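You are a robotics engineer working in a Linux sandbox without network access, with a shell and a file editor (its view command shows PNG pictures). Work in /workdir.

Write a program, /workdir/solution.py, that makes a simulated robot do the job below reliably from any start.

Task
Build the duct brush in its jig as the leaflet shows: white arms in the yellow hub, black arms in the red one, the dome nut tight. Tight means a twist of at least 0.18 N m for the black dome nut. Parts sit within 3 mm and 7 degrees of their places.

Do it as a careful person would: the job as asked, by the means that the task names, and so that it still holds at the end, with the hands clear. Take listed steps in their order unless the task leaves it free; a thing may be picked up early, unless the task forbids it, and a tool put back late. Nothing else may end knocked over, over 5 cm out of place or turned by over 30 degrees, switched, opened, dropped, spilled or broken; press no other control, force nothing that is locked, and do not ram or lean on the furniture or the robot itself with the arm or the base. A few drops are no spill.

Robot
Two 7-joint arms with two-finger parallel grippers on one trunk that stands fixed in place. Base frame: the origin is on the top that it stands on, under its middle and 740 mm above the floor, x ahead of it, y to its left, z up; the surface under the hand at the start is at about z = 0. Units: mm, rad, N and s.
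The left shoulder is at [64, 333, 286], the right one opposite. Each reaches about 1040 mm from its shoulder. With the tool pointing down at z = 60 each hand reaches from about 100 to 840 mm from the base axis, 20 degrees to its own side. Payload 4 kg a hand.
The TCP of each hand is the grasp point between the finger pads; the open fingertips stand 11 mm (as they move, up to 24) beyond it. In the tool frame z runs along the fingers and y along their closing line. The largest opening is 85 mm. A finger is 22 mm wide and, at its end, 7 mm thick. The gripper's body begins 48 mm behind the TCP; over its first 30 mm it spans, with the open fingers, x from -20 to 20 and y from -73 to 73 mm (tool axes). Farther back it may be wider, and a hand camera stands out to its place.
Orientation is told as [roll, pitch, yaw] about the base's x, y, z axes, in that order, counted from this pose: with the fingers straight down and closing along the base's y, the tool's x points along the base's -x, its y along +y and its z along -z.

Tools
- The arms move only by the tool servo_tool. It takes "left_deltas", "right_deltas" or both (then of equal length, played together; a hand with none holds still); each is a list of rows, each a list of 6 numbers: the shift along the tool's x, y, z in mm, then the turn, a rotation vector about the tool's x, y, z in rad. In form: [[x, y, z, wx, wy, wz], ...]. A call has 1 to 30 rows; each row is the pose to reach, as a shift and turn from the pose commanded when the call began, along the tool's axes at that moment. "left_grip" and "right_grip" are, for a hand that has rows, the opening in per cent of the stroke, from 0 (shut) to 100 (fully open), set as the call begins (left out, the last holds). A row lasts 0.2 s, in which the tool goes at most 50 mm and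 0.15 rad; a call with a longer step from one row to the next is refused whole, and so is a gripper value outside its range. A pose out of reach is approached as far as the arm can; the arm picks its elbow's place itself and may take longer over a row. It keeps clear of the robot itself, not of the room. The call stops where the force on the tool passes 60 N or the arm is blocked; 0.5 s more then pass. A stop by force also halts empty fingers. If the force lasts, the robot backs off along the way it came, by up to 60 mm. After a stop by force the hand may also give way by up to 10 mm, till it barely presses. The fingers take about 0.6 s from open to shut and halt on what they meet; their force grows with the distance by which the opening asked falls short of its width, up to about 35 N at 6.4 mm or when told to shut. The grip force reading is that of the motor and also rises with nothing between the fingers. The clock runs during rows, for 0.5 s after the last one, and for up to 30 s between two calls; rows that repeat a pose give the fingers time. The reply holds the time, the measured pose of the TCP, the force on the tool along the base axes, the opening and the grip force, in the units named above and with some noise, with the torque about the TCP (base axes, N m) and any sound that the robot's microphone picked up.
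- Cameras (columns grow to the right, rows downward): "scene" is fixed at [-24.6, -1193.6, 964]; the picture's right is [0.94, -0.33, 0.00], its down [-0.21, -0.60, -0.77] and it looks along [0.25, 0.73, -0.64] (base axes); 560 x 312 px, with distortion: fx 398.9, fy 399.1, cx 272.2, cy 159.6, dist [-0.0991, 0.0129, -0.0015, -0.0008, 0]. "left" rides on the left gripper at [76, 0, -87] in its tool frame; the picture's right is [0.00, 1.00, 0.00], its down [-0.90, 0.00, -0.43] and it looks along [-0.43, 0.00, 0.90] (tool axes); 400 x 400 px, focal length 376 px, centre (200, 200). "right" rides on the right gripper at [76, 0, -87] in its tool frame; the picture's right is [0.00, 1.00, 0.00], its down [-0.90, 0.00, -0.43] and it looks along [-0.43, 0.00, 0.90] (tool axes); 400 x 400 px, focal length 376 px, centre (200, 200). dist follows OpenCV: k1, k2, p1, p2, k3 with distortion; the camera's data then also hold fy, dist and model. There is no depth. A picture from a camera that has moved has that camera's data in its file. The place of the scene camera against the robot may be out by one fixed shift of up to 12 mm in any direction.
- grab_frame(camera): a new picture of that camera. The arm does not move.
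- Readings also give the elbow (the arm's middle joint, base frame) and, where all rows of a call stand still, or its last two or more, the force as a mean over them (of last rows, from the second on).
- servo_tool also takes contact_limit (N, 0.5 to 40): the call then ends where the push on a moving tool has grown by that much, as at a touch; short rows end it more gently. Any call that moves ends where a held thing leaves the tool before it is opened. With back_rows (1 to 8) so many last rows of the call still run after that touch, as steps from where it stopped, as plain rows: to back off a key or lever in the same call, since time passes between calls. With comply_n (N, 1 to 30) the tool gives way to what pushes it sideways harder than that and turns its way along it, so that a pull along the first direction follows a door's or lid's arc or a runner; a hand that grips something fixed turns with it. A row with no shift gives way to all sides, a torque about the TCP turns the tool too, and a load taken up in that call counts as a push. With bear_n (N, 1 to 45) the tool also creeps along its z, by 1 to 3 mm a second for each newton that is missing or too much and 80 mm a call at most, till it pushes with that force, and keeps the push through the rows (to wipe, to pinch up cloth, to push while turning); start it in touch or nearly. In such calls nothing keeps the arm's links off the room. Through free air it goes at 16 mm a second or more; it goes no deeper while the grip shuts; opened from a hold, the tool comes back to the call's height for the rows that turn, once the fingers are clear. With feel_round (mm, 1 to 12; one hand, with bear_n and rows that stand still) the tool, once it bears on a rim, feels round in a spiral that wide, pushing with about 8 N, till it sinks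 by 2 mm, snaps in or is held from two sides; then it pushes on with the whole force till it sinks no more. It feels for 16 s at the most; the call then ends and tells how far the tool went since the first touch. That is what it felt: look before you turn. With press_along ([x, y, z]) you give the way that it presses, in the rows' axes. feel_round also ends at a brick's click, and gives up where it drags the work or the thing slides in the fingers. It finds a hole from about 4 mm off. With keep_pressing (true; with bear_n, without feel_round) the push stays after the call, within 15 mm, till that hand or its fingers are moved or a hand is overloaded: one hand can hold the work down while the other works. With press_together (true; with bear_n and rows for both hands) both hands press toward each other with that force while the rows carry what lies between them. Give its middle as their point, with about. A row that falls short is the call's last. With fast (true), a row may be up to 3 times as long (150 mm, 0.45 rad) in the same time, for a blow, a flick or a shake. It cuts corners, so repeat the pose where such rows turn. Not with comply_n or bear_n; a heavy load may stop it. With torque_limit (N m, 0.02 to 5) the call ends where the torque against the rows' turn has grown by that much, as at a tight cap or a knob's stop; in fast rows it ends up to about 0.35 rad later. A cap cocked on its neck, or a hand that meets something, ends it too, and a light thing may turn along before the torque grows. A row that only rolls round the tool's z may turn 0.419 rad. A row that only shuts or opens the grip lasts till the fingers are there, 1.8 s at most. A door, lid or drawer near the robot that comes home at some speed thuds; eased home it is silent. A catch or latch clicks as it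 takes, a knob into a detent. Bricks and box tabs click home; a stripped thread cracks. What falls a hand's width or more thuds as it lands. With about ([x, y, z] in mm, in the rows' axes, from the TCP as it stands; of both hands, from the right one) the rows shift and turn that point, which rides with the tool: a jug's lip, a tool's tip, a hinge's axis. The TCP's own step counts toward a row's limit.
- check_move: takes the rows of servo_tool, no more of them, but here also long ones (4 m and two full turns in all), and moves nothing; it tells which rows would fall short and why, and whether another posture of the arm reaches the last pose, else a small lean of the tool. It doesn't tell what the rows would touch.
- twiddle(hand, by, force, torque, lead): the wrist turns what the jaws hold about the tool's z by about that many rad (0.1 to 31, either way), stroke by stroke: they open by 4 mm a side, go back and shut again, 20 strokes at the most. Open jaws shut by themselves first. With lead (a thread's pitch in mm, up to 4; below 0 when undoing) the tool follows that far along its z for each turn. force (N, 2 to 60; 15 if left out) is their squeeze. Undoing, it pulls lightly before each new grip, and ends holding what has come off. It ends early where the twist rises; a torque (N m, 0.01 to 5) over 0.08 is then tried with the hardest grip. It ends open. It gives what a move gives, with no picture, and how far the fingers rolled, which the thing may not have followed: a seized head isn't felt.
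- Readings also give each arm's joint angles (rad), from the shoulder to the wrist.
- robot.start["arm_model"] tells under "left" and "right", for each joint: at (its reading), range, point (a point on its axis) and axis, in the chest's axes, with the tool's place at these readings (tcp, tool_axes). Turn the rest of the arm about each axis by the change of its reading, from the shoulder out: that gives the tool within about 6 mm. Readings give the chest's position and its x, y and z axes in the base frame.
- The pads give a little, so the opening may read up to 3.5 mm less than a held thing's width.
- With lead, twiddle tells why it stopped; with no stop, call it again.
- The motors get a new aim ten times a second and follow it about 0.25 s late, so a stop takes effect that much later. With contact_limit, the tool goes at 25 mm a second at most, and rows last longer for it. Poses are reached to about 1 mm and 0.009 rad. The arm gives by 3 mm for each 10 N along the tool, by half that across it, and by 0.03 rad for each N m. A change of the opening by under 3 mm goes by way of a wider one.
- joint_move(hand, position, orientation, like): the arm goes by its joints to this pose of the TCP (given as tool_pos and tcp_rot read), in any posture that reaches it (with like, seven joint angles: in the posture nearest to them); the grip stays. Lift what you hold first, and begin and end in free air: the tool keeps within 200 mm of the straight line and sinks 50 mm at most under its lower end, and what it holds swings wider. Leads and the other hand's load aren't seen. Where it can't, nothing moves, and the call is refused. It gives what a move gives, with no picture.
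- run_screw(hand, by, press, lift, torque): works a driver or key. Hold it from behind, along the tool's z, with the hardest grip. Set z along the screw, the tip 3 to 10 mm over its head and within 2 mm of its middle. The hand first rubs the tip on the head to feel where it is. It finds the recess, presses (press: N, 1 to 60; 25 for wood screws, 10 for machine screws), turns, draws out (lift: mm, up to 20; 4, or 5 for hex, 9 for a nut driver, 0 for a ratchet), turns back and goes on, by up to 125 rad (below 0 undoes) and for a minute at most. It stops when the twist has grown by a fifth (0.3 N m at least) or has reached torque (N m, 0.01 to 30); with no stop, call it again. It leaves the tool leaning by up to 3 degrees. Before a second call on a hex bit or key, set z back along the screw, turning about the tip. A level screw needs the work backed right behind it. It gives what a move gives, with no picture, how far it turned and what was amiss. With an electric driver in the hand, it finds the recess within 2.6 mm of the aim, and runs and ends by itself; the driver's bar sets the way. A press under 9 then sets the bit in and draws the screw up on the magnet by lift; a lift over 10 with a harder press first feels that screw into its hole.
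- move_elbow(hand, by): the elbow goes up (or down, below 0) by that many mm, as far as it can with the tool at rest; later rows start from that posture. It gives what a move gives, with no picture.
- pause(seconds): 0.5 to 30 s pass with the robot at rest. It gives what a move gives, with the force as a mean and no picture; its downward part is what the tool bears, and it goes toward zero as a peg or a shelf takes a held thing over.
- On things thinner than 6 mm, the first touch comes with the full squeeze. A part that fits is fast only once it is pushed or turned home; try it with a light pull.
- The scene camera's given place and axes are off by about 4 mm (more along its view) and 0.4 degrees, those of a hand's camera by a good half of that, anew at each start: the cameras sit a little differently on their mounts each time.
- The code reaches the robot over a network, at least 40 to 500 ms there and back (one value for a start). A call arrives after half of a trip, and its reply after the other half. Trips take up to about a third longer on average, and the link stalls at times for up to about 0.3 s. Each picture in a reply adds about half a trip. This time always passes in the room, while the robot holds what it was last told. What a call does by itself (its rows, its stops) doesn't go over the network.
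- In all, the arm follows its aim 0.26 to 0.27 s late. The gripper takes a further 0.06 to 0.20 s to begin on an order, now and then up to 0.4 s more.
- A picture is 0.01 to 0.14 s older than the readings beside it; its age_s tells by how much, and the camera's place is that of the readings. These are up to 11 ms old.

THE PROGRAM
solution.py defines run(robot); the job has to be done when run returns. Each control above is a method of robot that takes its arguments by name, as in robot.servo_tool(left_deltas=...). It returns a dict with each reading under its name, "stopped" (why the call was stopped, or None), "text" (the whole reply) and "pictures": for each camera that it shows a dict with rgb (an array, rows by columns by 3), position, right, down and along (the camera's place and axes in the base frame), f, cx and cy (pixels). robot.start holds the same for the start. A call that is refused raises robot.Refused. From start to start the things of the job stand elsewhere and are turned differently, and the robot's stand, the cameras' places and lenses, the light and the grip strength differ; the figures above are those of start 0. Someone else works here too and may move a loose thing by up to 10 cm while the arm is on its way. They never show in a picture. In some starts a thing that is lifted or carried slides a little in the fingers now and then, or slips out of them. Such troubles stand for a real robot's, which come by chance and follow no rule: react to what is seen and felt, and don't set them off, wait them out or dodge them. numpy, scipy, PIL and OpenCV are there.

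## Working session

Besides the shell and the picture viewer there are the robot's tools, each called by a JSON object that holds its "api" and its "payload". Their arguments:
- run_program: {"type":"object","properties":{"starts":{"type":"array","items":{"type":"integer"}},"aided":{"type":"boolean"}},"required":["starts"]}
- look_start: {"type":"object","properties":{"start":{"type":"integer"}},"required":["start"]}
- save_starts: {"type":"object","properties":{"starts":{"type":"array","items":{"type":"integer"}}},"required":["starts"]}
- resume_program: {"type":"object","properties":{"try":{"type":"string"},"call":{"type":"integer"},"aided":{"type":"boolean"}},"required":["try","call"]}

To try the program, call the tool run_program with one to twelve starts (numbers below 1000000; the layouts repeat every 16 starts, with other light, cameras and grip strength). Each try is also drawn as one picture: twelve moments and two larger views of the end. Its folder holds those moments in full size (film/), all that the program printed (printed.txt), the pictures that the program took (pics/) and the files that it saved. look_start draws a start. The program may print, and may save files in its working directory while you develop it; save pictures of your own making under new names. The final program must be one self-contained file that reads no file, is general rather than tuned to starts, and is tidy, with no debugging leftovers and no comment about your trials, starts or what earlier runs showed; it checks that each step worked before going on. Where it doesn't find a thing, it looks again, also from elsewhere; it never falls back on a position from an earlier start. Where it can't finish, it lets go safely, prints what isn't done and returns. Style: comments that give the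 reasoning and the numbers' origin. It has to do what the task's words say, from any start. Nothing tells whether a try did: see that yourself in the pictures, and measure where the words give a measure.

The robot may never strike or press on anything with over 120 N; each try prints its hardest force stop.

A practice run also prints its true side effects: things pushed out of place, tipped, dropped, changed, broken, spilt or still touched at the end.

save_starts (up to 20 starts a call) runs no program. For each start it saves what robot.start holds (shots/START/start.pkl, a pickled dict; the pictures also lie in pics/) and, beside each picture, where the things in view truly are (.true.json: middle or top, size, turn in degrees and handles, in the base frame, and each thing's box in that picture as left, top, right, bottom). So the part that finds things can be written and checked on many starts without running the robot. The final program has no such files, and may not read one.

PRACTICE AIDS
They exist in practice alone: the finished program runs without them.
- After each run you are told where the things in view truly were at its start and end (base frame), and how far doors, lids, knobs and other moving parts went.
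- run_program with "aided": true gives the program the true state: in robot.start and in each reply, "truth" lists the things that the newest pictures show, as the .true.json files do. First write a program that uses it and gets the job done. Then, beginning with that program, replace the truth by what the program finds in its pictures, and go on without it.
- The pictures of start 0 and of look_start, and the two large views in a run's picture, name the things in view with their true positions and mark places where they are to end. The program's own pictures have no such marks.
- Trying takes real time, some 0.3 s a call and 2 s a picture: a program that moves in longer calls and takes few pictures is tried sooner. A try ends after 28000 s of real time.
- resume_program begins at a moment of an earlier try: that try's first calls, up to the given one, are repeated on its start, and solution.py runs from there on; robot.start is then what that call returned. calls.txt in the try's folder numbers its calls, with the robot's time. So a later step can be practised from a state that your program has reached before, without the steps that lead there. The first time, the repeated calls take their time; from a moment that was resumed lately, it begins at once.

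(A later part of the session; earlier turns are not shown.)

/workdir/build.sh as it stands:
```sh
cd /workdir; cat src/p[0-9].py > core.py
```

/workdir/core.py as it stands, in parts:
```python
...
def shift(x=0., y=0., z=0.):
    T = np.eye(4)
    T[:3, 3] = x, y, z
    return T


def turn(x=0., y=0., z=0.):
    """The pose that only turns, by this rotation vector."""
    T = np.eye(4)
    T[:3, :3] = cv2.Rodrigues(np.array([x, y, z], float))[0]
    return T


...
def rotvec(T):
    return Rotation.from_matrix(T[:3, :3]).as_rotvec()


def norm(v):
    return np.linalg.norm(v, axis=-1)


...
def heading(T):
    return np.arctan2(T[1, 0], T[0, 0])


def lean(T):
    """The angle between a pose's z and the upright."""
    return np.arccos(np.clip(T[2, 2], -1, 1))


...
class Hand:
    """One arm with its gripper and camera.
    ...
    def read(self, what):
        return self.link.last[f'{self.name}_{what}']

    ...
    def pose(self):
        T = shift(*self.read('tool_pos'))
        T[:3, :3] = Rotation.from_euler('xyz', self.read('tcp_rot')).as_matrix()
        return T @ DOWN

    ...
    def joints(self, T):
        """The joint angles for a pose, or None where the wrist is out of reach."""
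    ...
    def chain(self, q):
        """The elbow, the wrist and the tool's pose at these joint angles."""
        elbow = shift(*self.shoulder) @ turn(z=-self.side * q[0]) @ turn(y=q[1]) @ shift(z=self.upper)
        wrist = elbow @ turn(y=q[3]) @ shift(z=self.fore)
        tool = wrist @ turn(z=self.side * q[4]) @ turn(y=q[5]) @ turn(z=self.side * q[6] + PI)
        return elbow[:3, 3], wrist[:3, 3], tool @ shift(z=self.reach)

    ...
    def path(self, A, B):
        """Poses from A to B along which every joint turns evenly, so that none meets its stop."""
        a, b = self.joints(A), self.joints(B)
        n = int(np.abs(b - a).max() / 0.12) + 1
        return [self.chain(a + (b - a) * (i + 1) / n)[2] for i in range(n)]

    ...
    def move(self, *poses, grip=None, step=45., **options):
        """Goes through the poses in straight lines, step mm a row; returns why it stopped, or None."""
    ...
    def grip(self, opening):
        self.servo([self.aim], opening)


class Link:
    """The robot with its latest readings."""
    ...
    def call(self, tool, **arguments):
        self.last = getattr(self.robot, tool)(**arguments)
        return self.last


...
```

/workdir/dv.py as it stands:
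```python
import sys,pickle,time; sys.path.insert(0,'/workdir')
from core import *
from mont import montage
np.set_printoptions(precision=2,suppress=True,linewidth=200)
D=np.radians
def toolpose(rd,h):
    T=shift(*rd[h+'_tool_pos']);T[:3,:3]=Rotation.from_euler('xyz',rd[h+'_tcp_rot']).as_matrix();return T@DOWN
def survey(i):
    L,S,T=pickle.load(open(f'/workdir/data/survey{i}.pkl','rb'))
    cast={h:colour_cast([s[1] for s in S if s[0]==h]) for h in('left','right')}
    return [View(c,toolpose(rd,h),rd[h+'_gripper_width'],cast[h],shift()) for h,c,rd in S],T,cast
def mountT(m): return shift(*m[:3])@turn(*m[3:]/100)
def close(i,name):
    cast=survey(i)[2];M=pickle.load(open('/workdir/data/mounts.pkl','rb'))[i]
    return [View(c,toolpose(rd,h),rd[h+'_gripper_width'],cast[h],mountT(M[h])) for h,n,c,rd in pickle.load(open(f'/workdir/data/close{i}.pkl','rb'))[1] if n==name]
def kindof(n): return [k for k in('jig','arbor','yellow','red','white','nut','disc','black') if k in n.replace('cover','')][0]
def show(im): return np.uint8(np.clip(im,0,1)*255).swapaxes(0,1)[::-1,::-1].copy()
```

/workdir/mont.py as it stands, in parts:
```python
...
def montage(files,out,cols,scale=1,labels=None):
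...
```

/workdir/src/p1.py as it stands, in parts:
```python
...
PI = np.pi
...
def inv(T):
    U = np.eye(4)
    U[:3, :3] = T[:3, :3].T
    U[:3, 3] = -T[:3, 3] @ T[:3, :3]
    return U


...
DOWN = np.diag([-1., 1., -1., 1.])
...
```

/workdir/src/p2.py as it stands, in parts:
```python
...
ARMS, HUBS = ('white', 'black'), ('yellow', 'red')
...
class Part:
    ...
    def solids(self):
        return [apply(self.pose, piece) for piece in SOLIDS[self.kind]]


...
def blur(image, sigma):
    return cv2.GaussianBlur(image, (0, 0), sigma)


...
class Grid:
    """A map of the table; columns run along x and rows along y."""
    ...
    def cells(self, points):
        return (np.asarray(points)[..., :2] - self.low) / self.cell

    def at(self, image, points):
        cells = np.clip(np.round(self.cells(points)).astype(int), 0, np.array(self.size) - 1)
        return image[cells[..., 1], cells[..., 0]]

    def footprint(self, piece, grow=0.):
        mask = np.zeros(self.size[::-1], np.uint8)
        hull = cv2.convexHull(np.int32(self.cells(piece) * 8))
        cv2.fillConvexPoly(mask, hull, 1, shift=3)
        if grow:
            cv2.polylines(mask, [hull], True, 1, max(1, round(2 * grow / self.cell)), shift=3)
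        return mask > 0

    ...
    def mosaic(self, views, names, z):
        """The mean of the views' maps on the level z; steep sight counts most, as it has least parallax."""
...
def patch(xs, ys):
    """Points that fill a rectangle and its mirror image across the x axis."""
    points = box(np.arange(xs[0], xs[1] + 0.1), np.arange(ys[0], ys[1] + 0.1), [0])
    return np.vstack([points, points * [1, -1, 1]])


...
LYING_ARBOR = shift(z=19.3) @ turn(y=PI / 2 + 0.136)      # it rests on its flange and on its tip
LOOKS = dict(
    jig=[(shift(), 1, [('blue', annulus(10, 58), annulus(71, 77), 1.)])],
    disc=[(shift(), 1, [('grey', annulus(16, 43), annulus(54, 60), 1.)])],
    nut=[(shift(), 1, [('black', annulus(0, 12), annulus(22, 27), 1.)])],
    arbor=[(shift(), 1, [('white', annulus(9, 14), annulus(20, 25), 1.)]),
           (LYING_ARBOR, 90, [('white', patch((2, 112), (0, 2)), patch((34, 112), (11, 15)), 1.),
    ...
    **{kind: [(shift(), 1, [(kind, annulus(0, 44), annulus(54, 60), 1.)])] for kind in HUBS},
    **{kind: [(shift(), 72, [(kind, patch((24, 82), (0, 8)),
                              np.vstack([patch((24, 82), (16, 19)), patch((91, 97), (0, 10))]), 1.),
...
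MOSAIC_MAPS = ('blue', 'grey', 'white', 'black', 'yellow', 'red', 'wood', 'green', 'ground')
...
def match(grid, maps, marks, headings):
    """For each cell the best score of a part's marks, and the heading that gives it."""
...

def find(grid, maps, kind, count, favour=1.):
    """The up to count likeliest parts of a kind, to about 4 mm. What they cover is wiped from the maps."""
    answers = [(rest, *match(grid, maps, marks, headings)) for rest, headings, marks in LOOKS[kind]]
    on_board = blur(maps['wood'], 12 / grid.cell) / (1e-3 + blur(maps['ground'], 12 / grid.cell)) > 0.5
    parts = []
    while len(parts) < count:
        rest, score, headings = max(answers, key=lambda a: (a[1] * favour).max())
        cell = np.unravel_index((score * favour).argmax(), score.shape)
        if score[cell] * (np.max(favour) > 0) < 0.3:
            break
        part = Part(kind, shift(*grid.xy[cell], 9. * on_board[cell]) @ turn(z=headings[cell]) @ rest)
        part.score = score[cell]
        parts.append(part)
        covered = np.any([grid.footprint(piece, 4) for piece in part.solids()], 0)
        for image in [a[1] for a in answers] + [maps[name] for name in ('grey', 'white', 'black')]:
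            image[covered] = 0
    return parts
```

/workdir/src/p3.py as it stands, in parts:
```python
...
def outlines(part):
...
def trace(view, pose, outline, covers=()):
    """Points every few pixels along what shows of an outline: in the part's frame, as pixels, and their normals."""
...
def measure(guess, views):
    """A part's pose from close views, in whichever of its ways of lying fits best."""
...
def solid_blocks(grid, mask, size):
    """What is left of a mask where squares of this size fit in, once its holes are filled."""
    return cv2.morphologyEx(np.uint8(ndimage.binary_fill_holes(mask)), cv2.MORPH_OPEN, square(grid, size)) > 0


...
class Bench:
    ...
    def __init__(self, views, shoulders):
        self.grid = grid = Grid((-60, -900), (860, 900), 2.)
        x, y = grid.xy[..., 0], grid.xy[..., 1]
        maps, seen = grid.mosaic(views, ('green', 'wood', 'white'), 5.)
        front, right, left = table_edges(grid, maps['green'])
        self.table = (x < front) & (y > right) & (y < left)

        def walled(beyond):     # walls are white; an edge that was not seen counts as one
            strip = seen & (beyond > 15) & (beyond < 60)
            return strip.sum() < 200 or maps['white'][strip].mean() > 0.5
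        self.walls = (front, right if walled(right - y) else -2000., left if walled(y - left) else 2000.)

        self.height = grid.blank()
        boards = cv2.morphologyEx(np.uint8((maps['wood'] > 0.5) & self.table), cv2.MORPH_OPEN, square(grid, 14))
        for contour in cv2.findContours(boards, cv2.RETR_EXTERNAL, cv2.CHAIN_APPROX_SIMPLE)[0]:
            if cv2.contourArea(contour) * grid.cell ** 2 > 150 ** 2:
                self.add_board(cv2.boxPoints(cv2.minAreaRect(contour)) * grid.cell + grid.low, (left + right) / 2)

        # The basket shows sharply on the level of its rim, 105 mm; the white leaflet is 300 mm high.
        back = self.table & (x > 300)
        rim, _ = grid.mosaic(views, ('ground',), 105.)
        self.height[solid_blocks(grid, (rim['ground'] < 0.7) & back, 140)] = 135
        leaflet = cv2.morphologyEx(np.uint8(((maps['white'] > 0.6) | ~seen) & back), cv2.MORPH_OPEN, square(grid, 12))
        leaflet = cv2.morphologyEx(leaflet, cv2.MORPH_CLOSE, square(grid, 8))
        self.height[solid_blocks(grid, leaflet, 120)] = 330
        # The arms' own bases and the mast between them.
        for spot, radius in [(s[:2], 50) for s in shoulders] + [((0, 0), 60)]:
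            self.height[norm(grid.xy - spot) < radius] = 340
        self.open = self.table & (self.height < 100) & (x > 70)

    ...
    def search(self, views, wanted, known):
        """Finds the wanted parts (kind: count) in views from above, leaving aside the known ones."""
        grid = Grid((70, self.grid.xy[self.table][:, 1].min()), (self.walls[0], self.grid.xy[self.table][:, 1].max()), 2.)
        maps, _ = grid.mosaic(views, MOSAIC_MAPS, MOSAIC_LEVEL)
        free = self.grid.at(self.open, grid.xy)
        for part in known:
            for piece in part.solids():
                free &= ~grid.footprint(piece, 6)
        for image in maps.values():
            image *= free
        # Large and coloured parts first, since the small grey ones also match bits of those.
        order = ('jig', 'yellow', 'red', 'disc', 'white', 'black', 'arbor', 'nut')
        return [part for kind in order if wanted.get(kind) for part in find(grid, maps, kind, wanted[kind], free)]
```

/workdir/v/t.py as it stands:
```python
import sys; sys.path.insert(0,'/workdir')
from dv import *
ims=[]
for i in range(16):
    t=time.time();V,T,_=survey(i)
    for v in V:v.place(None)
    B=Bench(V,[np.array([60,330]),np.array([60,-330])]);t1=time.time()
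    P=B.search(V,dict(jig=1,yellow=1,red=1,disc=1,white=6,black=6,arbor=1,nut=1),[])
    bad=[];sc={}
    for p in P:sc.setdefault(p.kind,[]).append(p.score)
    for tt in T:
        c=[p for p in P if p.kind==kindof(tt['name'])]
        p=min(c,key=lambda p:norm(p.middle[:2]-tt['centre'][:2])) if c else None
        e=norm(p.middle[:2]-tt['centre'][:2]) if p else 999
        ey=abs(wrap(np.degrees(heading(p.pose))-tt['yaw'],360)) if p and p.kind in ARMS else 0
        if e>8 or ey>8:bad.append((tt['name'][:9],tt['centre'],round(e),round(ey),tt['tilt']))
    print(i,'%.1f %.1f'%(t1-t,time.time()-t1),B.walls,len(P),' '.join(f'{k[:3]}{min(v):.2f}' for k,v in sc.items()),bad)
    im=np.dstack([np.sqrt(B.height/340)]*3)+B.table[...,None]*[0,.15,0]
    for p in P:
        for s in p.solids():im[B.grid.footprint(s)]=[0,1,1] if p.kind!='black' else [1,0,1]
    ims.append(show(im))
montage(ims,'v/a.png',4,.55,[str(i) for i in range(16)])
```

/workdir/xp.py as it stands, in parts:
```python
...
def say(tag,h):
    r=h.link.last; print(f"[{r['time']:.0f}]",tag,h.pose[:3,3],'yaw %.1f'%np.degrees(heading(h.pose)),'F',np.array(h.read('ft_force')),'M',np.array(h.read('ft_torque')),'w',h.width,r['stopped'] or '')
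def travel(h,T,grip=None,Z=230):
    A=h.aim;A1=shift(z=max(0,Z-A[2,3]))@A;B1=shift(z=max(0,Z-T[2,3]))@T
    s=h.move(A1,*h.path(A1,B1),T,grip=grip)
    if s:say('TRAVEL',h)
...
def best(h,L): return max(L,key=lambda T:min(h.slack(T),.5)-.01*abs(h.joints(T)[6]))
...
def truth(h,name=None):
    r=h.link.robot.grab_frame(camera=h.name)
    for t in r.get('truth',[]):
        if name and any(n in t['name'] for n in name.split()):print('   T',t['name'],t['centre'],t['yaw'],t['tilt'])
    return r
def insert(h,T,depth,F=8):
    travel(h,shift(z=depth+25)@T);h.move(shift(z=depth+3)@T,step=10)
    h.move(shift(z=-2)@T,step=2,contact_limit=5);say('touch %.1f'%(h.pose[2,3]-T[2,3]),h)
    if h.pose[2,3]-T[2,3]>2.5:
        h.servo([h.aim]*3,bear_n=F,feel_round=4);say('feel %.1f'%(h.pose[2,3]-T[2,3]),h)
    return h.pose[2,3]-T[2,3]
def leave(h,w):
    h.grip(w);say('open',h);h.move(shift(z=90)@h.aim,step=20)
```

View /workdir/v/a.png

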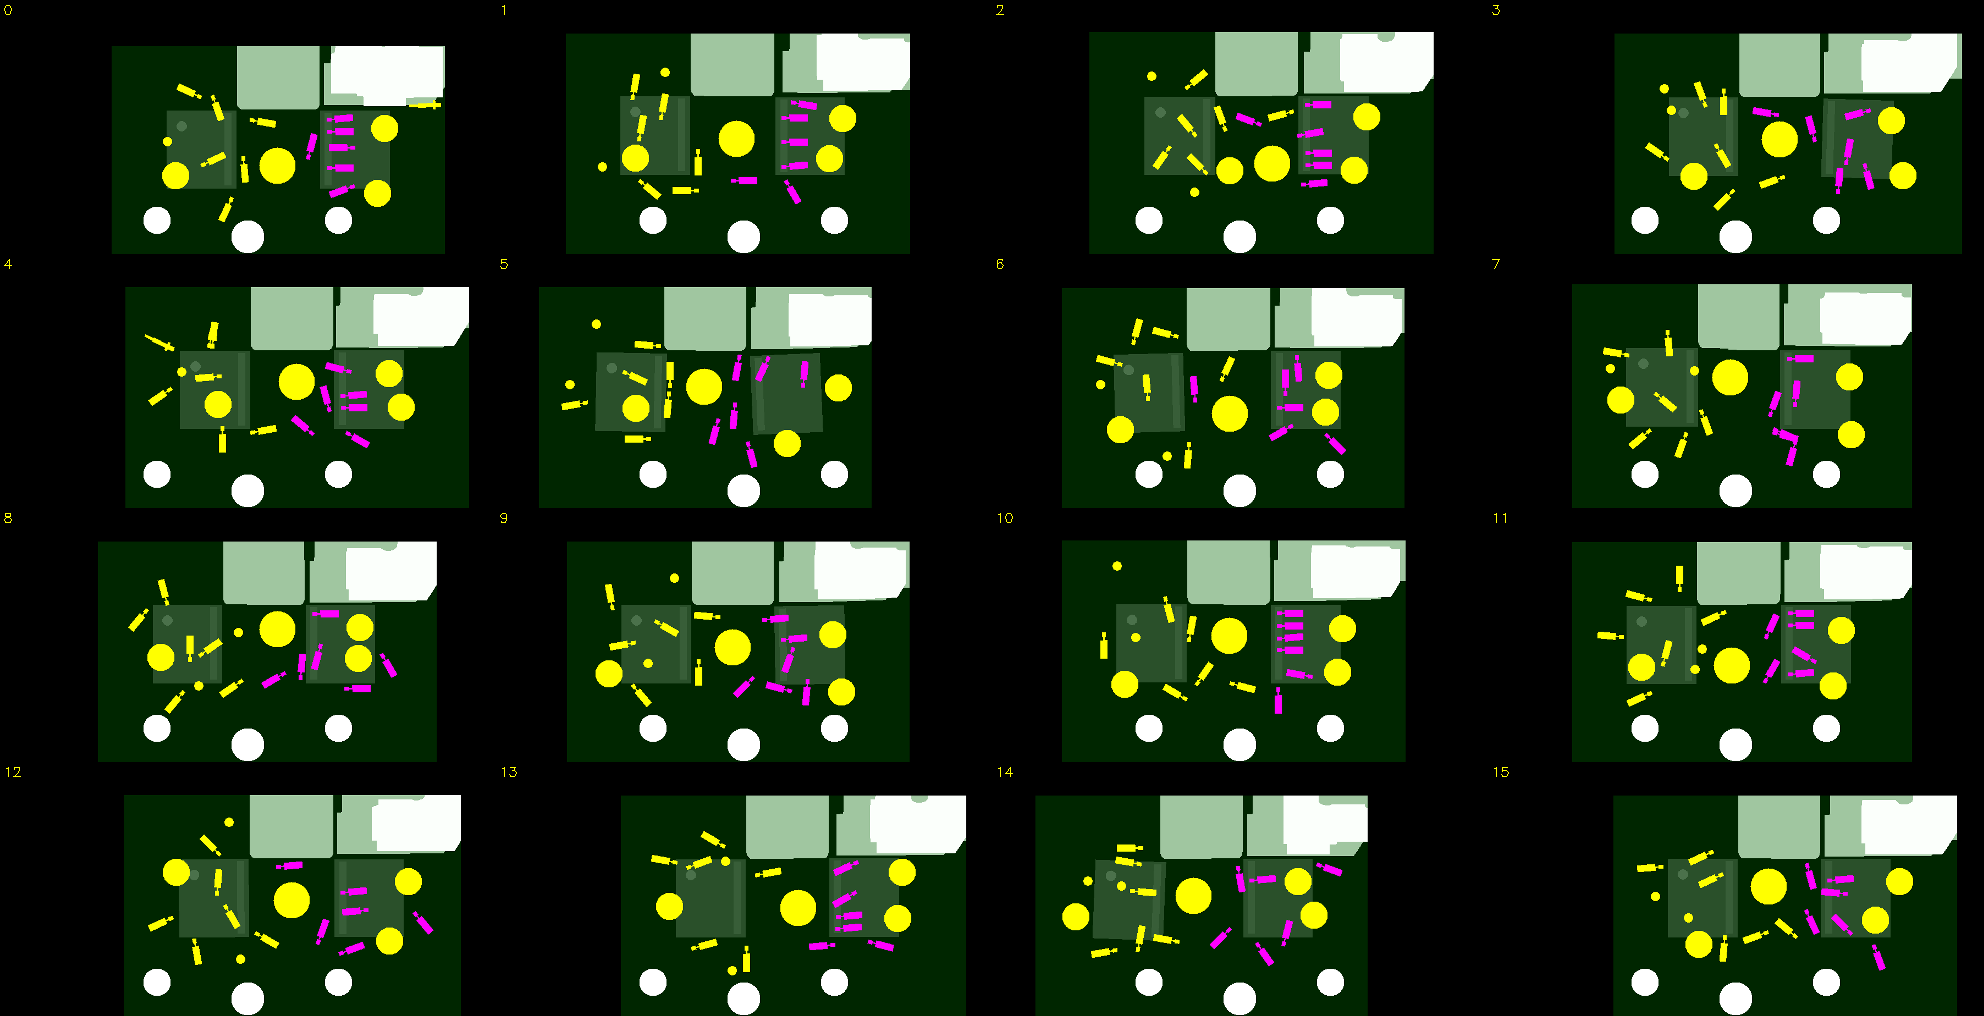

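```bash
cd /workdir; python - <<'E'
s=open('src/p2.py').read()
a=s.index("def find(")
s=s[:a]+'''def find(grid, maps, wanted, favour):
    """The likeliest parts, up to so many of each kind, to about 4 mm; favour weighs the cells."""
    answers = [(kind, rest, *match(grid, maps, marks, headings))
               for kind, count in wanted.items() if count for rest, headings, marks in LOOKS[kind]]
    on_board = blur(maps['wood'], 12 / grid.cell) > 0.5 * blur(maps['ground'], 12 / grid.cell)
    parts = []
    while answers:
        kind, rest, score, headings = max(answers, key=lambda a: (a[2] * favour).max())
        cell = np.unravel_index((score * favour).argmax(), score.shape)
        if score[cell] * (favour[cell] > 0) < 0.45:     # true parts score 0.65 or more
            break
        part = Part(kind, shift(*grid.xy[cell], 9. * on_board[cell]) @ turn(z=headings[cell]) @ rest)
        part.score = score[cell]
        parts.append(part)
        if sum(p.kind == kind for p in parts) == wanted[kind]:
            answers = [a for a in answers if a[0] != kind]
        # No other part can lie on this one.
        covered = np.any([grid.footprint(piece, 5) for piece in part.solids()], 0)
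        for other, other_rest, other_score, other_headings in answers:
            other_score[covered] = 0
            if other_rest is LYING_ARBOR or other in ARMS:
                for reach in (30, 55, 80):
                    other_score[grid.at(covered, grid.xy + reach * np.stack(
                        [np.cos(other_headings), np.sin(other_headings)], -1))] = 0
    return parts
'''
s=s.replace("(kind, patch((24, 82), (0, 8)),","(kind, patch((24, 82), (3, 9)),")
open('src/p2.py','w').write(s)
s=open('src/p3.py').read()
a=s.index("        self.height[solid_blocks(grid, (rim");b=s.index("        # The arms' own bases")
s=s[:a]+'''        tall = solid_blocks(grid, (rim['ground'] < 0.7) & back, 140) | solid_blocks(grid, (maps['ground'] < 0.5) & back & white, 140)
'''+s[b:]
s=s.replace("        tall = solid_blocks(grid, (rim['ground'] < 0.7) & back, 140) | solid_blocks(grid, (maps['ground'] < 0.5) & back & white, 140)\n",
'''        white = blur(maps['white'], 20) > 0.55 * blur(np.float32(seen & (maps['ground'] < 0.7)), 20)
        self.height[solid_blocks(grid, (rim['ground'] < 0.7) & back, 140)] = 135
        self.height[(solid_blocks(grid, (maps['ground'] < 0.7) & back, 140) | (self.height > 100)) & white] = 330
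''').replace("('green', 'wood', 'white'), 5.)","('green', 'wood', 'white', 'ground'), 5.)")
a=s.index("        # Large and coloured parts first")
s=s[:a]+"        return find(grid, maps, wanted, free)\n"
s=s.replace("self.open = self.table & (self.height < 100) & (x > 70)","self.open = ndimage.binary_erosion(self.table & (self.height < 100), iterations=4)")
open('src/p3.py','w').write(s)
E
sh build.sh; python v/t.py | sed 's/np.float64//g' | cut -c1-250
cat >> dv.py <<'E'
def draw(part,views,lines=None,covers=(),size=400):
    out=[]
    for v in views:
        im=np.uint8(np.clip(v.rgb[...,::-1]*130,0,255));pts=[trace(v,part.pose,o,covers)[1] for o in (lines or outlines(part))];u=np.vstack(pts)
        c=(u.max(0)+u.min(0))/2 if len(u) else np.array([200,200]);r=max(50,np.ptp(u,axis=0).max()/2+15) if len(u) else 200;k=size/2/r
        im=cv2.warpAffine(im,np.array([[k,0,size/2-k*c[0]],[0,k,size/2-k*c[1]]]),(size,size),flags=cv2.INTER_CUBIC)
        for a in u:cv2.circle(im,tuple(np.round((a-c)*k+size/2).astype(int).tolist()),1,(255,0,255),-1)
        out.append(im)
    return out
def desc(p): return f"{p.kind} {p.middle} yaw {np.degrees(heading(p.pose)):.1f} lean {np.degrees(lean(p.pose)):.1f} sup {getattr(p,'support',0):.2f}"
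E
cat > v/t2.py <<'E'
import sys; sys.path.insert(0,'/workdir')
from dv import *
ims=[];lab=[]
for i,name,kind,xy,sel in((1,'jig','jig',(355,24),(0,1)),(1,'yellow','yellow',(284,393),(0,1)),(1,'disc','disc',(426,-350),(0,1)),(1,'red','red',(284,-313),(0,1)),(1,'barm','black',(203,38),(0,1)),(1,'barm','black',(203,38),(2,3)),(1,'arbor','arbor',(596,284),(0,1,2,3)),(1,'arbor','arbor',(596,284),(2,3)),(4,'arborL','arbor',(515,265),(2,4)),(4,'nut','nut',(429,240),(2,4)),(4,'nut','nut',(429,240),(0,1)),(4,'warmL','white',(526,134),(0,1)),(4,'warmL','white',(526,134),(1,3)),(6,'nutU','nut',(387,505),(2,3))):
    V=close(i,name);V=[V[k] for k in sel];t=time.time()
    g=Grid(np.array(xy)-140,np.array(xy)+140,1.5);m,seen=g.mosaic(V,MOSAIC_MAPS,22)
    P=find(g,m,{kind:1},np.float32(1-norm(g.xy-xy)/400));t1=time.time()
    p=measure(P[0],V);print(name,'score %.2f'%P[0].score,P[0].middle,'->',desc(p),'%.2f %.2f'%(t1-t,time.time()-t1))
    ims+=draw(p,V[:2],size=280);lab+=[name]*2
montage(ims,'v/b.png',7,1,lab)
E
python v/t2.py
```

```text
0 0.8 5.7 ((694.0), -2000.0, (496.0)) 18 red1.00 dis1.00 yel1.00 jig1.00 whi0.91 nut0.90 bla0.70 arb0.78 []
1 1.0 6.4 ((740.0), -2000.0, (648.0)) 18 dis1.00 red1.00 jig0.99 yel0.99 whi0.93 nut0.93 arb0.83 bla0.69 []
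2 0.7 7.0 ((746.0), -2000.0, (548.0)) 18 dis1.00 red1.00 jig1.00 whi0.89 yel0.99 nut0.92 arb0.91 bla0.69 []
3 0.9 6.1 ((740.0), -2000.0, (442.0)) 18 yel1.00 red1.00 dis1.00 jig1.00 whi0.84 nut0.92 arb0.91 bla0.69 []
4 1.0 6.9 ((742.0), -2000.0, (446.0)) 18 red1.00 dis1.00 yel1.00 jig0.99 whi0.83 nut0.88 arb0.87 bla0.70 []
5 0.9 6.8 ((742.0), -2000.0, (746.0)) 18 red1.00 dis1.00 jig1.00 yel0.98 whi0.85 nut0.88 arb0.87 bla0.71 []
6 0.8 6.7 ((738.0), -2000.0, (648.0)) 18 jig1.00 dis1.00 red1.00 yel1.00 whi0.84 nut0.90 arb0.84 bla0.70 []
7 0.8 6.6 ((752.0), -2000.0, (596.0)) 18 dis1.00 yel1.00 red0.99 jig0.99 whi0.72 nut0.91 arb0.87 bla0.55 [('hexagon a', [428.0, 155.0, 67.0], 9, 0, 0), ('yellow hu', [318.0, 419.0, 20.0], 12, 0, 7), ('white bru', [180.0, 347.0, 15.0], 14, 4, 0), ('wh
8 0.8 6.6 ((740.0), -2000.0, (546.0)) 18 red1.00 yel1.00 jig0.99 dis0.99 whi0.80 nut0.90 arb0.82 bla0.68 []
9 0.8 6.5 ((740.0), -2000.0, (644.0)) 18 yel1.00 jig1.00 dis1.00 red1.00 whi0.94 nut0.89 arb0.83 bla0.66 []
10 0.8 6.6 ((744.0), -2000.0, (648.0)) 18 dis1.00 red1.00 jig1.00 whi0.94 yel0.98 nut0.91 arb0.86 bla0.70 []
11 0.8 6.4 ((738.0), -2000.0, (596.0)) 18 dis1.00 red1.00 jig1.00 yel1.00 whi0.87 arb0.90 nut0.88 bla0.71 []
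12 0.7 6.2 ((742.0), -2000.0, (452.0)) 18 red1.00 dis1.00 yel1.00 jig0.99 whi0.82 nut0.88 arb0.81 bla0.67 []
13 0.7 6.7 ((740.0), -2000.0, (448.0)) 18 dis1.00 red1.00 yel1.00 jig1.00 whi0.96 nut0.89 arb0.78 bla0.69 []
14 0.9 6.8 ((740.0), -2000.0, (744.0)) 18 yel1.00 red1.00 dis1.00 jig1.00 whi0.89 nut0.89 bla0.71 arb0.80 []
15 0.8 6.9 ((740.0), -2000.0, (446.0)) 18 dis1.00 red1.00 yel1.00 jig1.00 whi0.93 nut0.91 arb0.84 bla0.70 []
jig score 0.97 [356.   23.5  21. ] -> jig [355.41  23.19  20.31] yaw -1.9 lean 0.0 sup 0.83 0.02 0.10
yellow score 1.00 [283.5 392.5  23. ] -> yellow [284.97 392.34  23.31] yaw -30.1 lean 0.1 sup 0.96 0.02 0.28
disc score 1.00 [ 430.  -355.    17.5] -> disc [ 430.55 -359.02   17.62] yaw -0.0 lean 1.4 sup 0.81 0.02 0.05
red score 1.00 [ 283.5 -313.5   23. ] -> red [ 283.14 -312.71   22.97] yaw -30.1 lean 0.3 sup 0.97 0.02 0.24
barm score 0.81 [201.     1.5   14.75] -> black [202.3   0.2  12. ] yaw -88.5 lean 3.6 sup 0.65 0.35 0.10
barm score 0.75 [201.    -1.5   14.75] -> black [201.89  -0.51  14.26] yaw -89.3 lean 0.9 sup 0.61 0.32 0.10
arbor score 0.87 [597.  283.5  57.5] -> arbor [596.82 282.99  57.22] yaw -12.0 lean 0.0 sup 0.91 0.39 0.04
arbor score 0.94 [598.5 282.   57.5] -> arbor [596.98 282.95  57.2 ] yaw -12.0 lean 0.0 sup 0.93 0.44 0.03
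arborL score 0.86 [537.34 317.32  11.5 ] -> arbor [539.04 316.41  10.62] yaw -112.2 lean 98.7 sup 0.63 0.46 0.04
nut score 0.79 [430.   236.5   25.69] -> nut [429.72 238.99  24.53] yaw -0.1 lean 4.9 sup 0.86 0.02 0.24
nut score 0.89 [430.   238.    25.69] -> nut [429.41 238.98  24.46] yaw -0.0 lean 0.4 sup 0.89 0.02 0.23
warmL score 0.94 [564.67 127.91  14.75] -> white [565.21 126.34  16.47] yaw -15.3 lean 90.5 sup 0.88 0.37 0.12
warmL score 0.89 [565.41 128.23  14.75] -> white [565.17 126.54  15.84] yaw -15.2 lean 89.4 sup 0.84 0.34 0.10
nutU score 0.87 [388.   504.5   16.69] -> nut [385.81 505.63  15.86] yaw 1.0 lean 164.9 sup 0.72 0.02 0.21
```

View /workdir/v/b.png

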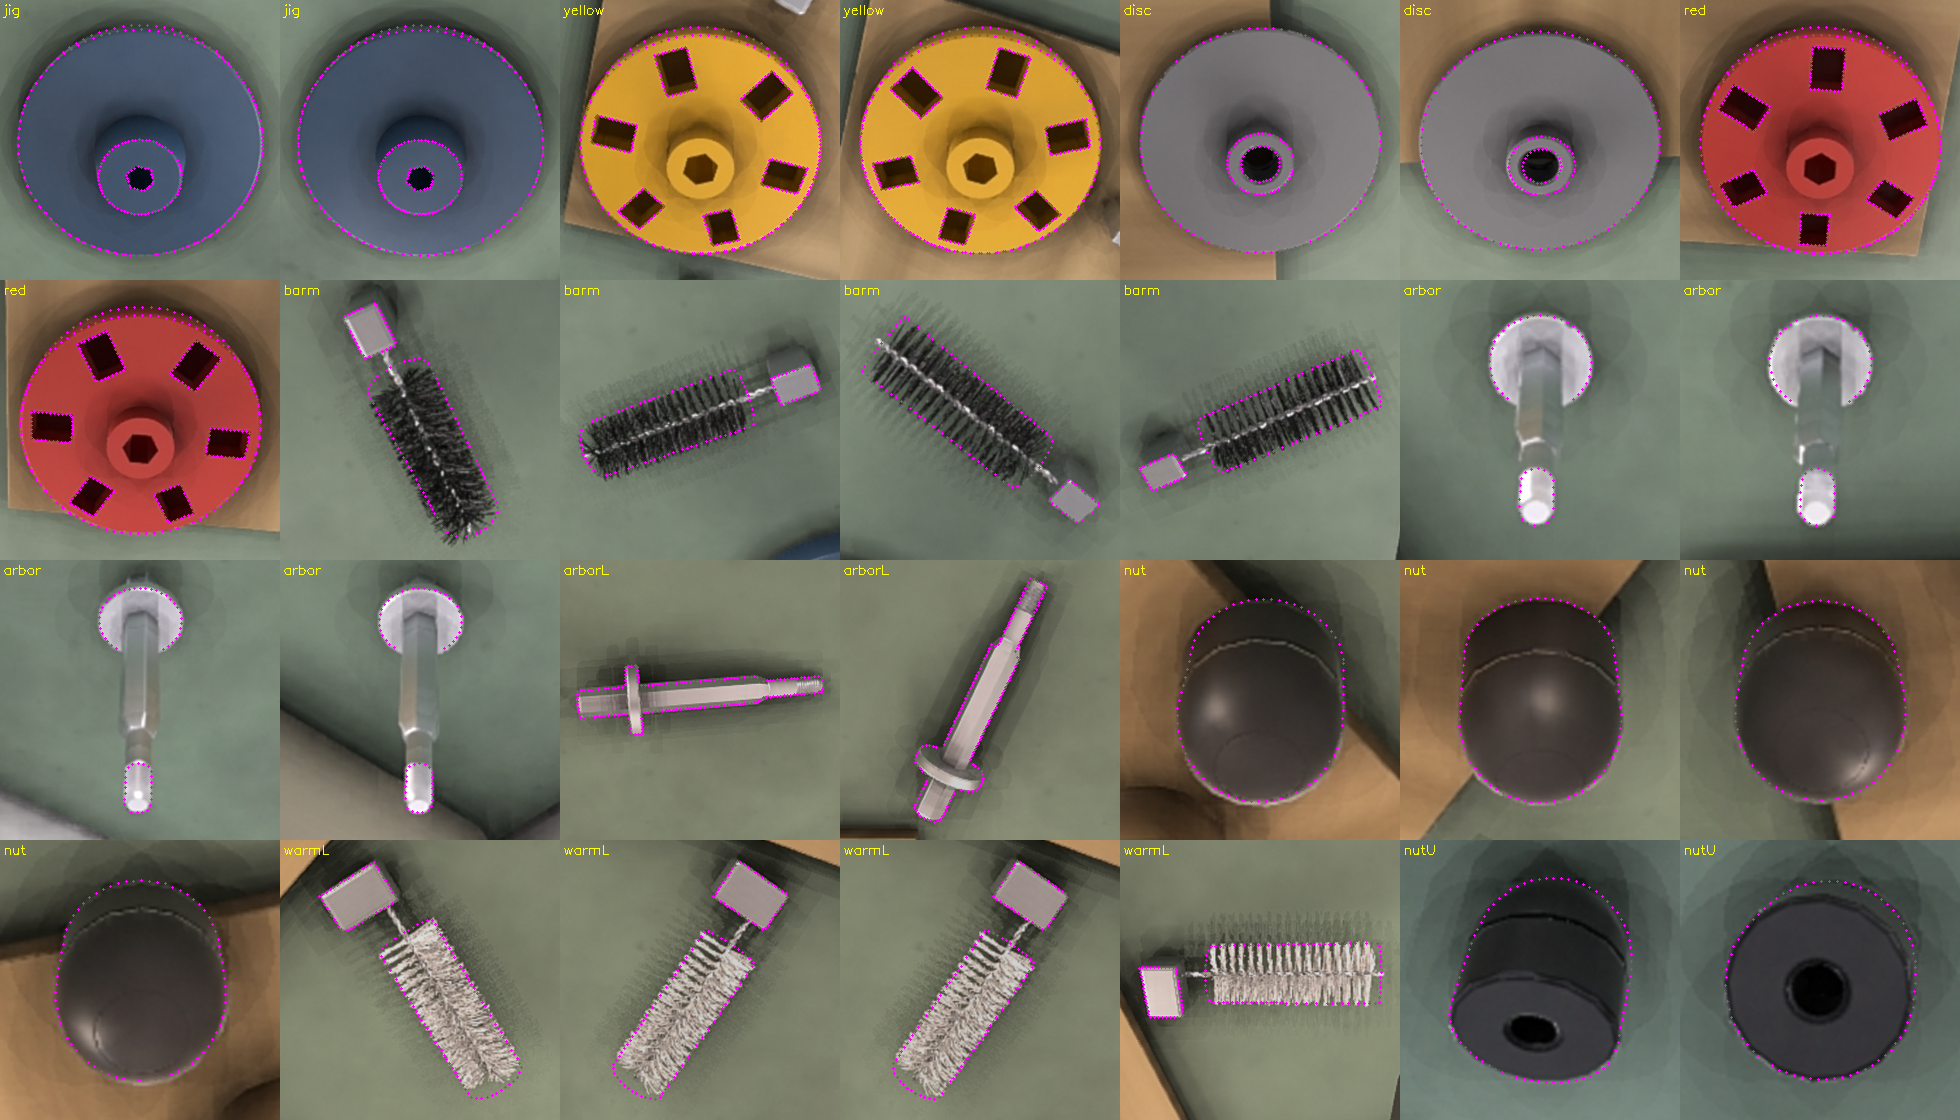

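```bash
cd /workdir; cat > solution.py <<'E'
import sys; sys.path.insert(0,'/workdir')
from xp import *
def run(robot):
    L=Link(robot);H={n:Hand(L,n) for n in('left','right')};l,r=H['left'],H['right']
    for h in(r,l):
        q=np.array([0,-.2,0,1.35,0,.9,0]);T=h.chain(q)[2]
        L.call('joint_move',hand=h.name,position=T[:3,3].tolist(),orientation=Rotation.from_matrix((T@DOWN)[:3,:3]).as_euler('xyz').tolist(),like=q.tolist());h.aim=T;say('park',h)
    def el(h):
        print('   elbow off',np.array(h.read('elbow'))-h.chain(h.joints(h.pose))[0],'q',np.array(h.read('joint angles')),'err',h.pose[:3,3]-h.aim[:3,3])
    J=shift(424,-109,0)
    for T in(shift(330,-300,200)@turn(z=1)@DOWN,shift(330,-300,200)@turn(z=-1)@DOWN,shift(200,0,200)@turn(z=2)@DOWN):
        r.move(*r.path(r.aim,T));say('at',r);el(r)
        a=L.call('move_elbow',hand='right',by=100);say('elb',r);el(r);print([x for x in a['text'].split('\n') if not x.startswith(('left_','right_','chest'))])
    T=best(r,[J@shift(z=46)@turn(z=k*PI/3)@DOWN for k in range(6)])
    travel(r,shift(z=60)@T,grip=70);r.move(T,step=20);r.grip(0);say('shut',r)
    r.move(shift(z=10)@T,step=2);L.call('pause',seconds=1);say('up',r);truth(r,'jig')
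    r.move(shift(-60,0,10)@T,step=5);say('moved',r);truth(r,'jig')
    r.move(shift(-60,0,0)@T,step=2);leave(r,70);truth(r,'jig')
    # near the other base
    for P in ([200,330,90],[170,330,90],[150,330,90]):
        T=shift(*P)@turn(z=0)@DOWN
        T=best(r,[shift(*P)@turn(z=k*PI/6)@DOWN for k in (-1,0,1,5,6,7)])
        b=inv(r.aim);a=robot.check_move(right_deltas=[[float(v) for v in(*(b@X)[:3,3],*rotvec(b@X))] for X in(shift(z=200)@T,T)]);print(P,{k:v for k,v in a.items() if k!='pictures'})
E
```

```text
(no output)
```

{"api": "run_program", "payload": {"starts": [8], "aided": true}}

```text
start 8: the program ran to its end; ended at 68 s after 25 calls; force stops 0; side effects: none; picture: runs/012_start8/film.png
truly, at the start (base frame, mm): round jig middle [424.0, -109.0, 21.0], turned 168.0 degrees; hexagon arbor middle [216.0, 176.0, 58.0], turned -153.0 degrees; yellow hub middle [318.0, 320.0, 23.0], turned 113.0 degrees; white brush arm middle [158.0, 265.0, 15.0], turned 140.0 degrees; white brush arm middle [456.0, 397.0, 15.0], turned 141.0 degrees; white brush arm middle [208.0, 58.0, 15.0], turned 127.0 degrees; white brush arm middle [555.0, 304.0, 15.0], turned 14.0 degrees; white brush arm middle [353.0, 211.0, 24.0], turned 2.0 degrees; white brush arm middle [351.0, 137.0, 24.0], turned -56.0 degrees; red hub middle [314.0, -405.0, 23.0], turned 89.0 degrees; black brush arm middle [321.0, -259.0, 24.0], turned 169.0 degrees; black brush arm middle [286.0, -199.0, 15.0], turned -6.0 degrees; black brush arm middle [239.0, -97.0, 15.0], turned 124.0 degrees; black brush arm middle [204.0, -403.0, 15.0], turned -91.0 degrees; black brush arm middle [287.0, -512.0, 15.0], turned -153.0 degrees; black brush arm middle [476.0,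 -285.0, 24.0], turned -90.0 degrees
truly, at the end (base frame, mm): round jig middle [367.0, -109.0, 21.0], turned 150.0 degrees; hexagon arbor middle [216.0, 176.0, 58.0], turned -153.0 degrees; yellow hub middle [318.0, 320.0, 23.0], turned 113.0 degrees; white brush arm middle [158.0, 265.0, 15.0], turned 140.0 degrees; white brush arm middle [456.0, 397.0, 15.0], turned 141.0 degrees; white brush arm middle [208.0, 58.0, 15.0], turned 127.0 degrees; white brush arm middle [555.0, 304.0, 15.0], turned 14.0 degrees; white brush arm middle [353.0, 211.0, 24.0], turned 2.0 degrees; white brush arm middle [351.0, 137.0, 24.0], turned -56.0 degrees; red hub middle [314.0, -405.0, 23.0], turned 89.0 degrees; black brush arm middle [321.0, -259.0, 24.0], turned 169.0 degrees; black brush arm middle [286.0, -199.0, 15.0], turned -6.0 degrees; black brush arm middle [239.0, -97.0, 15.0], turned 124.0 degrees; black brush arm middle [204.0, -403.0, 15.0], turned -91.0 degrees; black brush arm middle [476.0, -285.0, 24.0], turned -90.0 degrees; grey cover disc middle [426.0, -413.0, 18.0], turned -90.0 degrees
axes)', 'right hand would fall short': 'row 2 (row 2: the arm would meet the other arm; short by 162.0 mm and 0.0 rad; no clear posture reaches the last pose from here; it does with the tool turned by [0.227, 0.14, 0.0] rad about the base axes)', 'truth': [{'name': 'round jig', 'centre': [367.0, -109.0, 21.0], 'size': [130.0, 130.0, 42.0], 'yaw': 150.0, 'tilt': 0, 'foot_top_z': [0.0, 42.0]}, {'name': 'hexagon arbor', 'centre': [216.0, 176.0, 58.0], 'size': [32.0, 32.0, 115.0], 'yaw': -153.0, 'tilt': 0, 'foot_top_z': [0.0, 115.0]}, {'name': 'yellow hub', 'centre': [318.0, 320.0, 23.0], 'size': [97.0, 97.0, 28.0], 'yaw': 113.0, 'tilt': 0, 'foot_top_z': [9.0, 37.0]}, {'name':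 'white brush arm', 'centre': [158.0, 265.0, 15.0], 'size': [96.0, 24.0, 30.0], 'yaw': 140.0, 'tilt': 0, 'foot_top_z': [0.0, 30.0]}, {'name': 'white brush arm', 'centre': [456.0, 397.0, 15.0], 'size': [96.0, 24.0, 30.0], 'yaw': 141.0, 'tilt': 0, 'foot_top_z': [0.0, 30.0]}, {'name': 'white brush arm', 'centre': [208.0, 58.0, 15.0], 'size': [96.0, 24.0, 30.0], 'yaw': 127.0, 'tilt': 0, 'foot_top_z': [0.0, 30.0]}, {'name': 'white brush arm', 'centre': [555.0, 304.0, 15.0], 'size': [96.0, 24.0, 30.0], 'yaw': 14.0, 'tilt': 0, 'foot_top_z': [0.0, 30.0]}, {'name': 'white brush arm', 'centre': [353.0, 211.0, 24.0], 'size': [96.0, 24.0, 30.0], 'yaw': 2.0, 'tilt': 0, 'foot_top_z': [9.0, 39.0]}, {'name': 'white brush arm', 'centre': [351.0, 137.0, 24.0], 'size': [96.0, 24.0, 30.0], 'yaw': -56.0, 'tilt': 0, 'foot_top_z': [9.0, 39.0]}, {'name': 'red hub', 'centre': [314.0, -405.0, 23.0], 'size': [97.0, 97.0, 28.0], 'yaw': 89.0, 'tilt': 0, 'foot_top_z': [9.0, 37.0]}, {'name': 'black brush arm', 'centre': [321.0, -259.0, 24.0], 'size': [96.0, 24.0, 30.0], 'yaw': 169.0, 'tilt': 0, 'foot_top_z': [9.0, 39.0]}, {'name': 'black brush arm', 'centre': [286.0, -199.0, 15.0], 'size': [96.0, 24.0, 30.0], 'yaw': -6.0, 'tilt': 0, 'foot_top_z': [0.0, 30.0]}, {'name': 'black brush arm', 'centre': [239.0, -97.0, 15.0], 'size': [96.0, 24.0, 30.0], 'yaw': 124.0, 'tilt': 0, 'foot_top_z': [0.0, 30.0]}, {'name': 'black brush arm', 'centre': [204.0, -403.0, 15.0], 'size': [96.0, 24.0, 30.0], 'yaw': -91.0, 'tilt': 0, 'foot_top_z': [0.0, 30.0]}, {'name': 'black brush arm', 'centre': [287.0, -512.0, 15.0], 'size': [96.0, 24.0, 30.0], 'yaw': -153.0, 'tilt': 0, 'foot_top_z': [0.0, 30.0]}, {'name': 'black brush arm', 'centre': [476.0, -285.0, 24.0], 'size': [96.0, 24.0, 30.0], 'yaw': -90.0, 'tilt': 0, 'foot_top_z':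 [9.0, 39.0]}]}
```

```bash
cd /workdir; cut -c1-330 runs/012_start8/printed.txt
```

```text
[8] park [ 534.8 -334.4  684.1] yaw -0.4 F [-0.3  0.3  0.6] M [-0.01 -0.01 -0.02] w 85.1 
[16] park [537.  335.  684.2] yaw 0.0 F [ 1.1 -0.5  0.1] M [0.06 0.   0.02] w 85.2 
[21] at [ 330.7 -301.2  200.4] yaw -123.0 F [-0.8  1.   0. ] M [ 0.02  0.03 -0.02] w 85.1 
   elbow off [ 1.   -7.17  0.08] q [-0.1   0.07 -0.22  2.17  0.02  0.9  -2.27] err [ 0.7 -1.2  0.4]
[22] elb [ 331.2 -301.1  200.5] yaw -122.8 F [-0.9  0.1 -0.2] M [-0.02  0.01  0.01] w 85.1 
   elbow off [ 1.05 -7.21  0.08] q [-0.1   0.07 -0.22  2.17  0.02  0.9  -2.27] err [ 1.2 -1.1  0.5]
['time: 22.2', 'right hand out of reach, approached as far as the arm can: row 1']
[31] at [ 329.6 -299.9  200.1] yaw 123.0 F [ 0.7 -0.4 -0.2] M [-0.01  0.01 -0.02] w 85.1 
   elbow off [  1.27 -14.14  -0.97] q [-0.33  0.08 -0.47  2.17  0.05  0.9   1.98] err [-0.4  0.1  0.1]
[32] elb [ 329.6 -299.8  200. ] yaw 122.8 F [ 0.1 -0.6  0.2] M [ 0.    0.05 -0.02] w 85.1 
   elbow off [  0.67 -14.26  -0.92] q [-0.33  0.08 -0.46  2.17  0.05  0.9   1.98] err [-0.4  0.2 -0. ]
['time: 32.1', 'right hand out of reach, approached as far as the arm can: row 1']
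[41] at [199.8  -0.7 200.4] yaw -65.5 F [ 0.5 -0.7 -0.3] M [-0.01  0.01  0.04] w 85.1 
   elbow off [27.6  -8.09  1.87] q [ 0.95  0.26 -0.27  1.94  0.09  0.95 -2.41] err [-0.2 -0.7  0.4]
[42] elb [200.3  -0.5 200.3] yaw -65.4 F [-0.1 -0.1 -0.2] M [ 0.01 -0.01  0.  ] w 85.1 
   elbow off [27.1  -8.32  1.98] q [ 0.95  0.27 -0.27  1.94  0.09  0.95 -2.4 ] err [ 0.3 -0.5  0.3]
['time: 42.4', 'right hand out of reach, approached as far as the arm can: row 1']
[52] shut [ 424.3 -108.7   45.3] yaw 60.4 F [-2.7  0.9 -0.1] M [-0.13 -0.18 -0.08] w 42.8 
[57] up [ 423.6 -109.5   53.8] yaw 60.5 F [ 0.1  0.6 -7. ] M [-0.05 -0.04  0.23] w 38.9 
   T round jig [423.0, -110.0, 21.0] 153.0 0
[61] moved [ 367.7 -109.    54.8] yaw 59.7 F [ 5.3 -1.2 -4.8] M [ 0.13 -0.17  0.09] w 38.1 
   T round jig [368.0, -109.0, 21.0] 150.0 0
[65] open [ 367.2 -108.9   54.8] yaw 59.8 F [-0.3 -0.4 -0.1] M [-0.04  0.    0.  ] w 69.9 
   T round jig [367.0, -109.0, 21.0] 150.0 0
[200, 330, 90] {'stopped': None, 'text': 'right hand would fall short: row 1 (row 1: joint 4 at its end (1 is at the shoulder); short by 10.0 mm and 0.017 rad; another posture of the arm reaches the last pose)', 'right hand would fall short': 'row 1 (row 1: joint 4 at its end (1 is at the shoulder); short by 10.0 mm and 0.017 ra
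[170, 330, 90] {'stopped': None, 'text': "right hand would fall short: row 2 (row 2: the arm would meet the robot's body; short by 29.0 mm and 0.0 rad; no clear posture reaches the last pose from here; it does with the tool turned by [0.227, 0.14, 0.0] rad about the base axes)", 'right hand would fall short': "row 2 (row 2: the 
[150, 330, 90] {'stopped': None, 'text': 'right hand would fall short: row 2 (row 2: the arm would meet the other arm; short by 162.0 mm and 0.0 rad; no clear posture reaches the last pose from here; it does with the tool turned by [0.227, 0.14, 0.0] rad about the base axes)', 'right hand would fall short': 'row 2 (row 2: the ar
```

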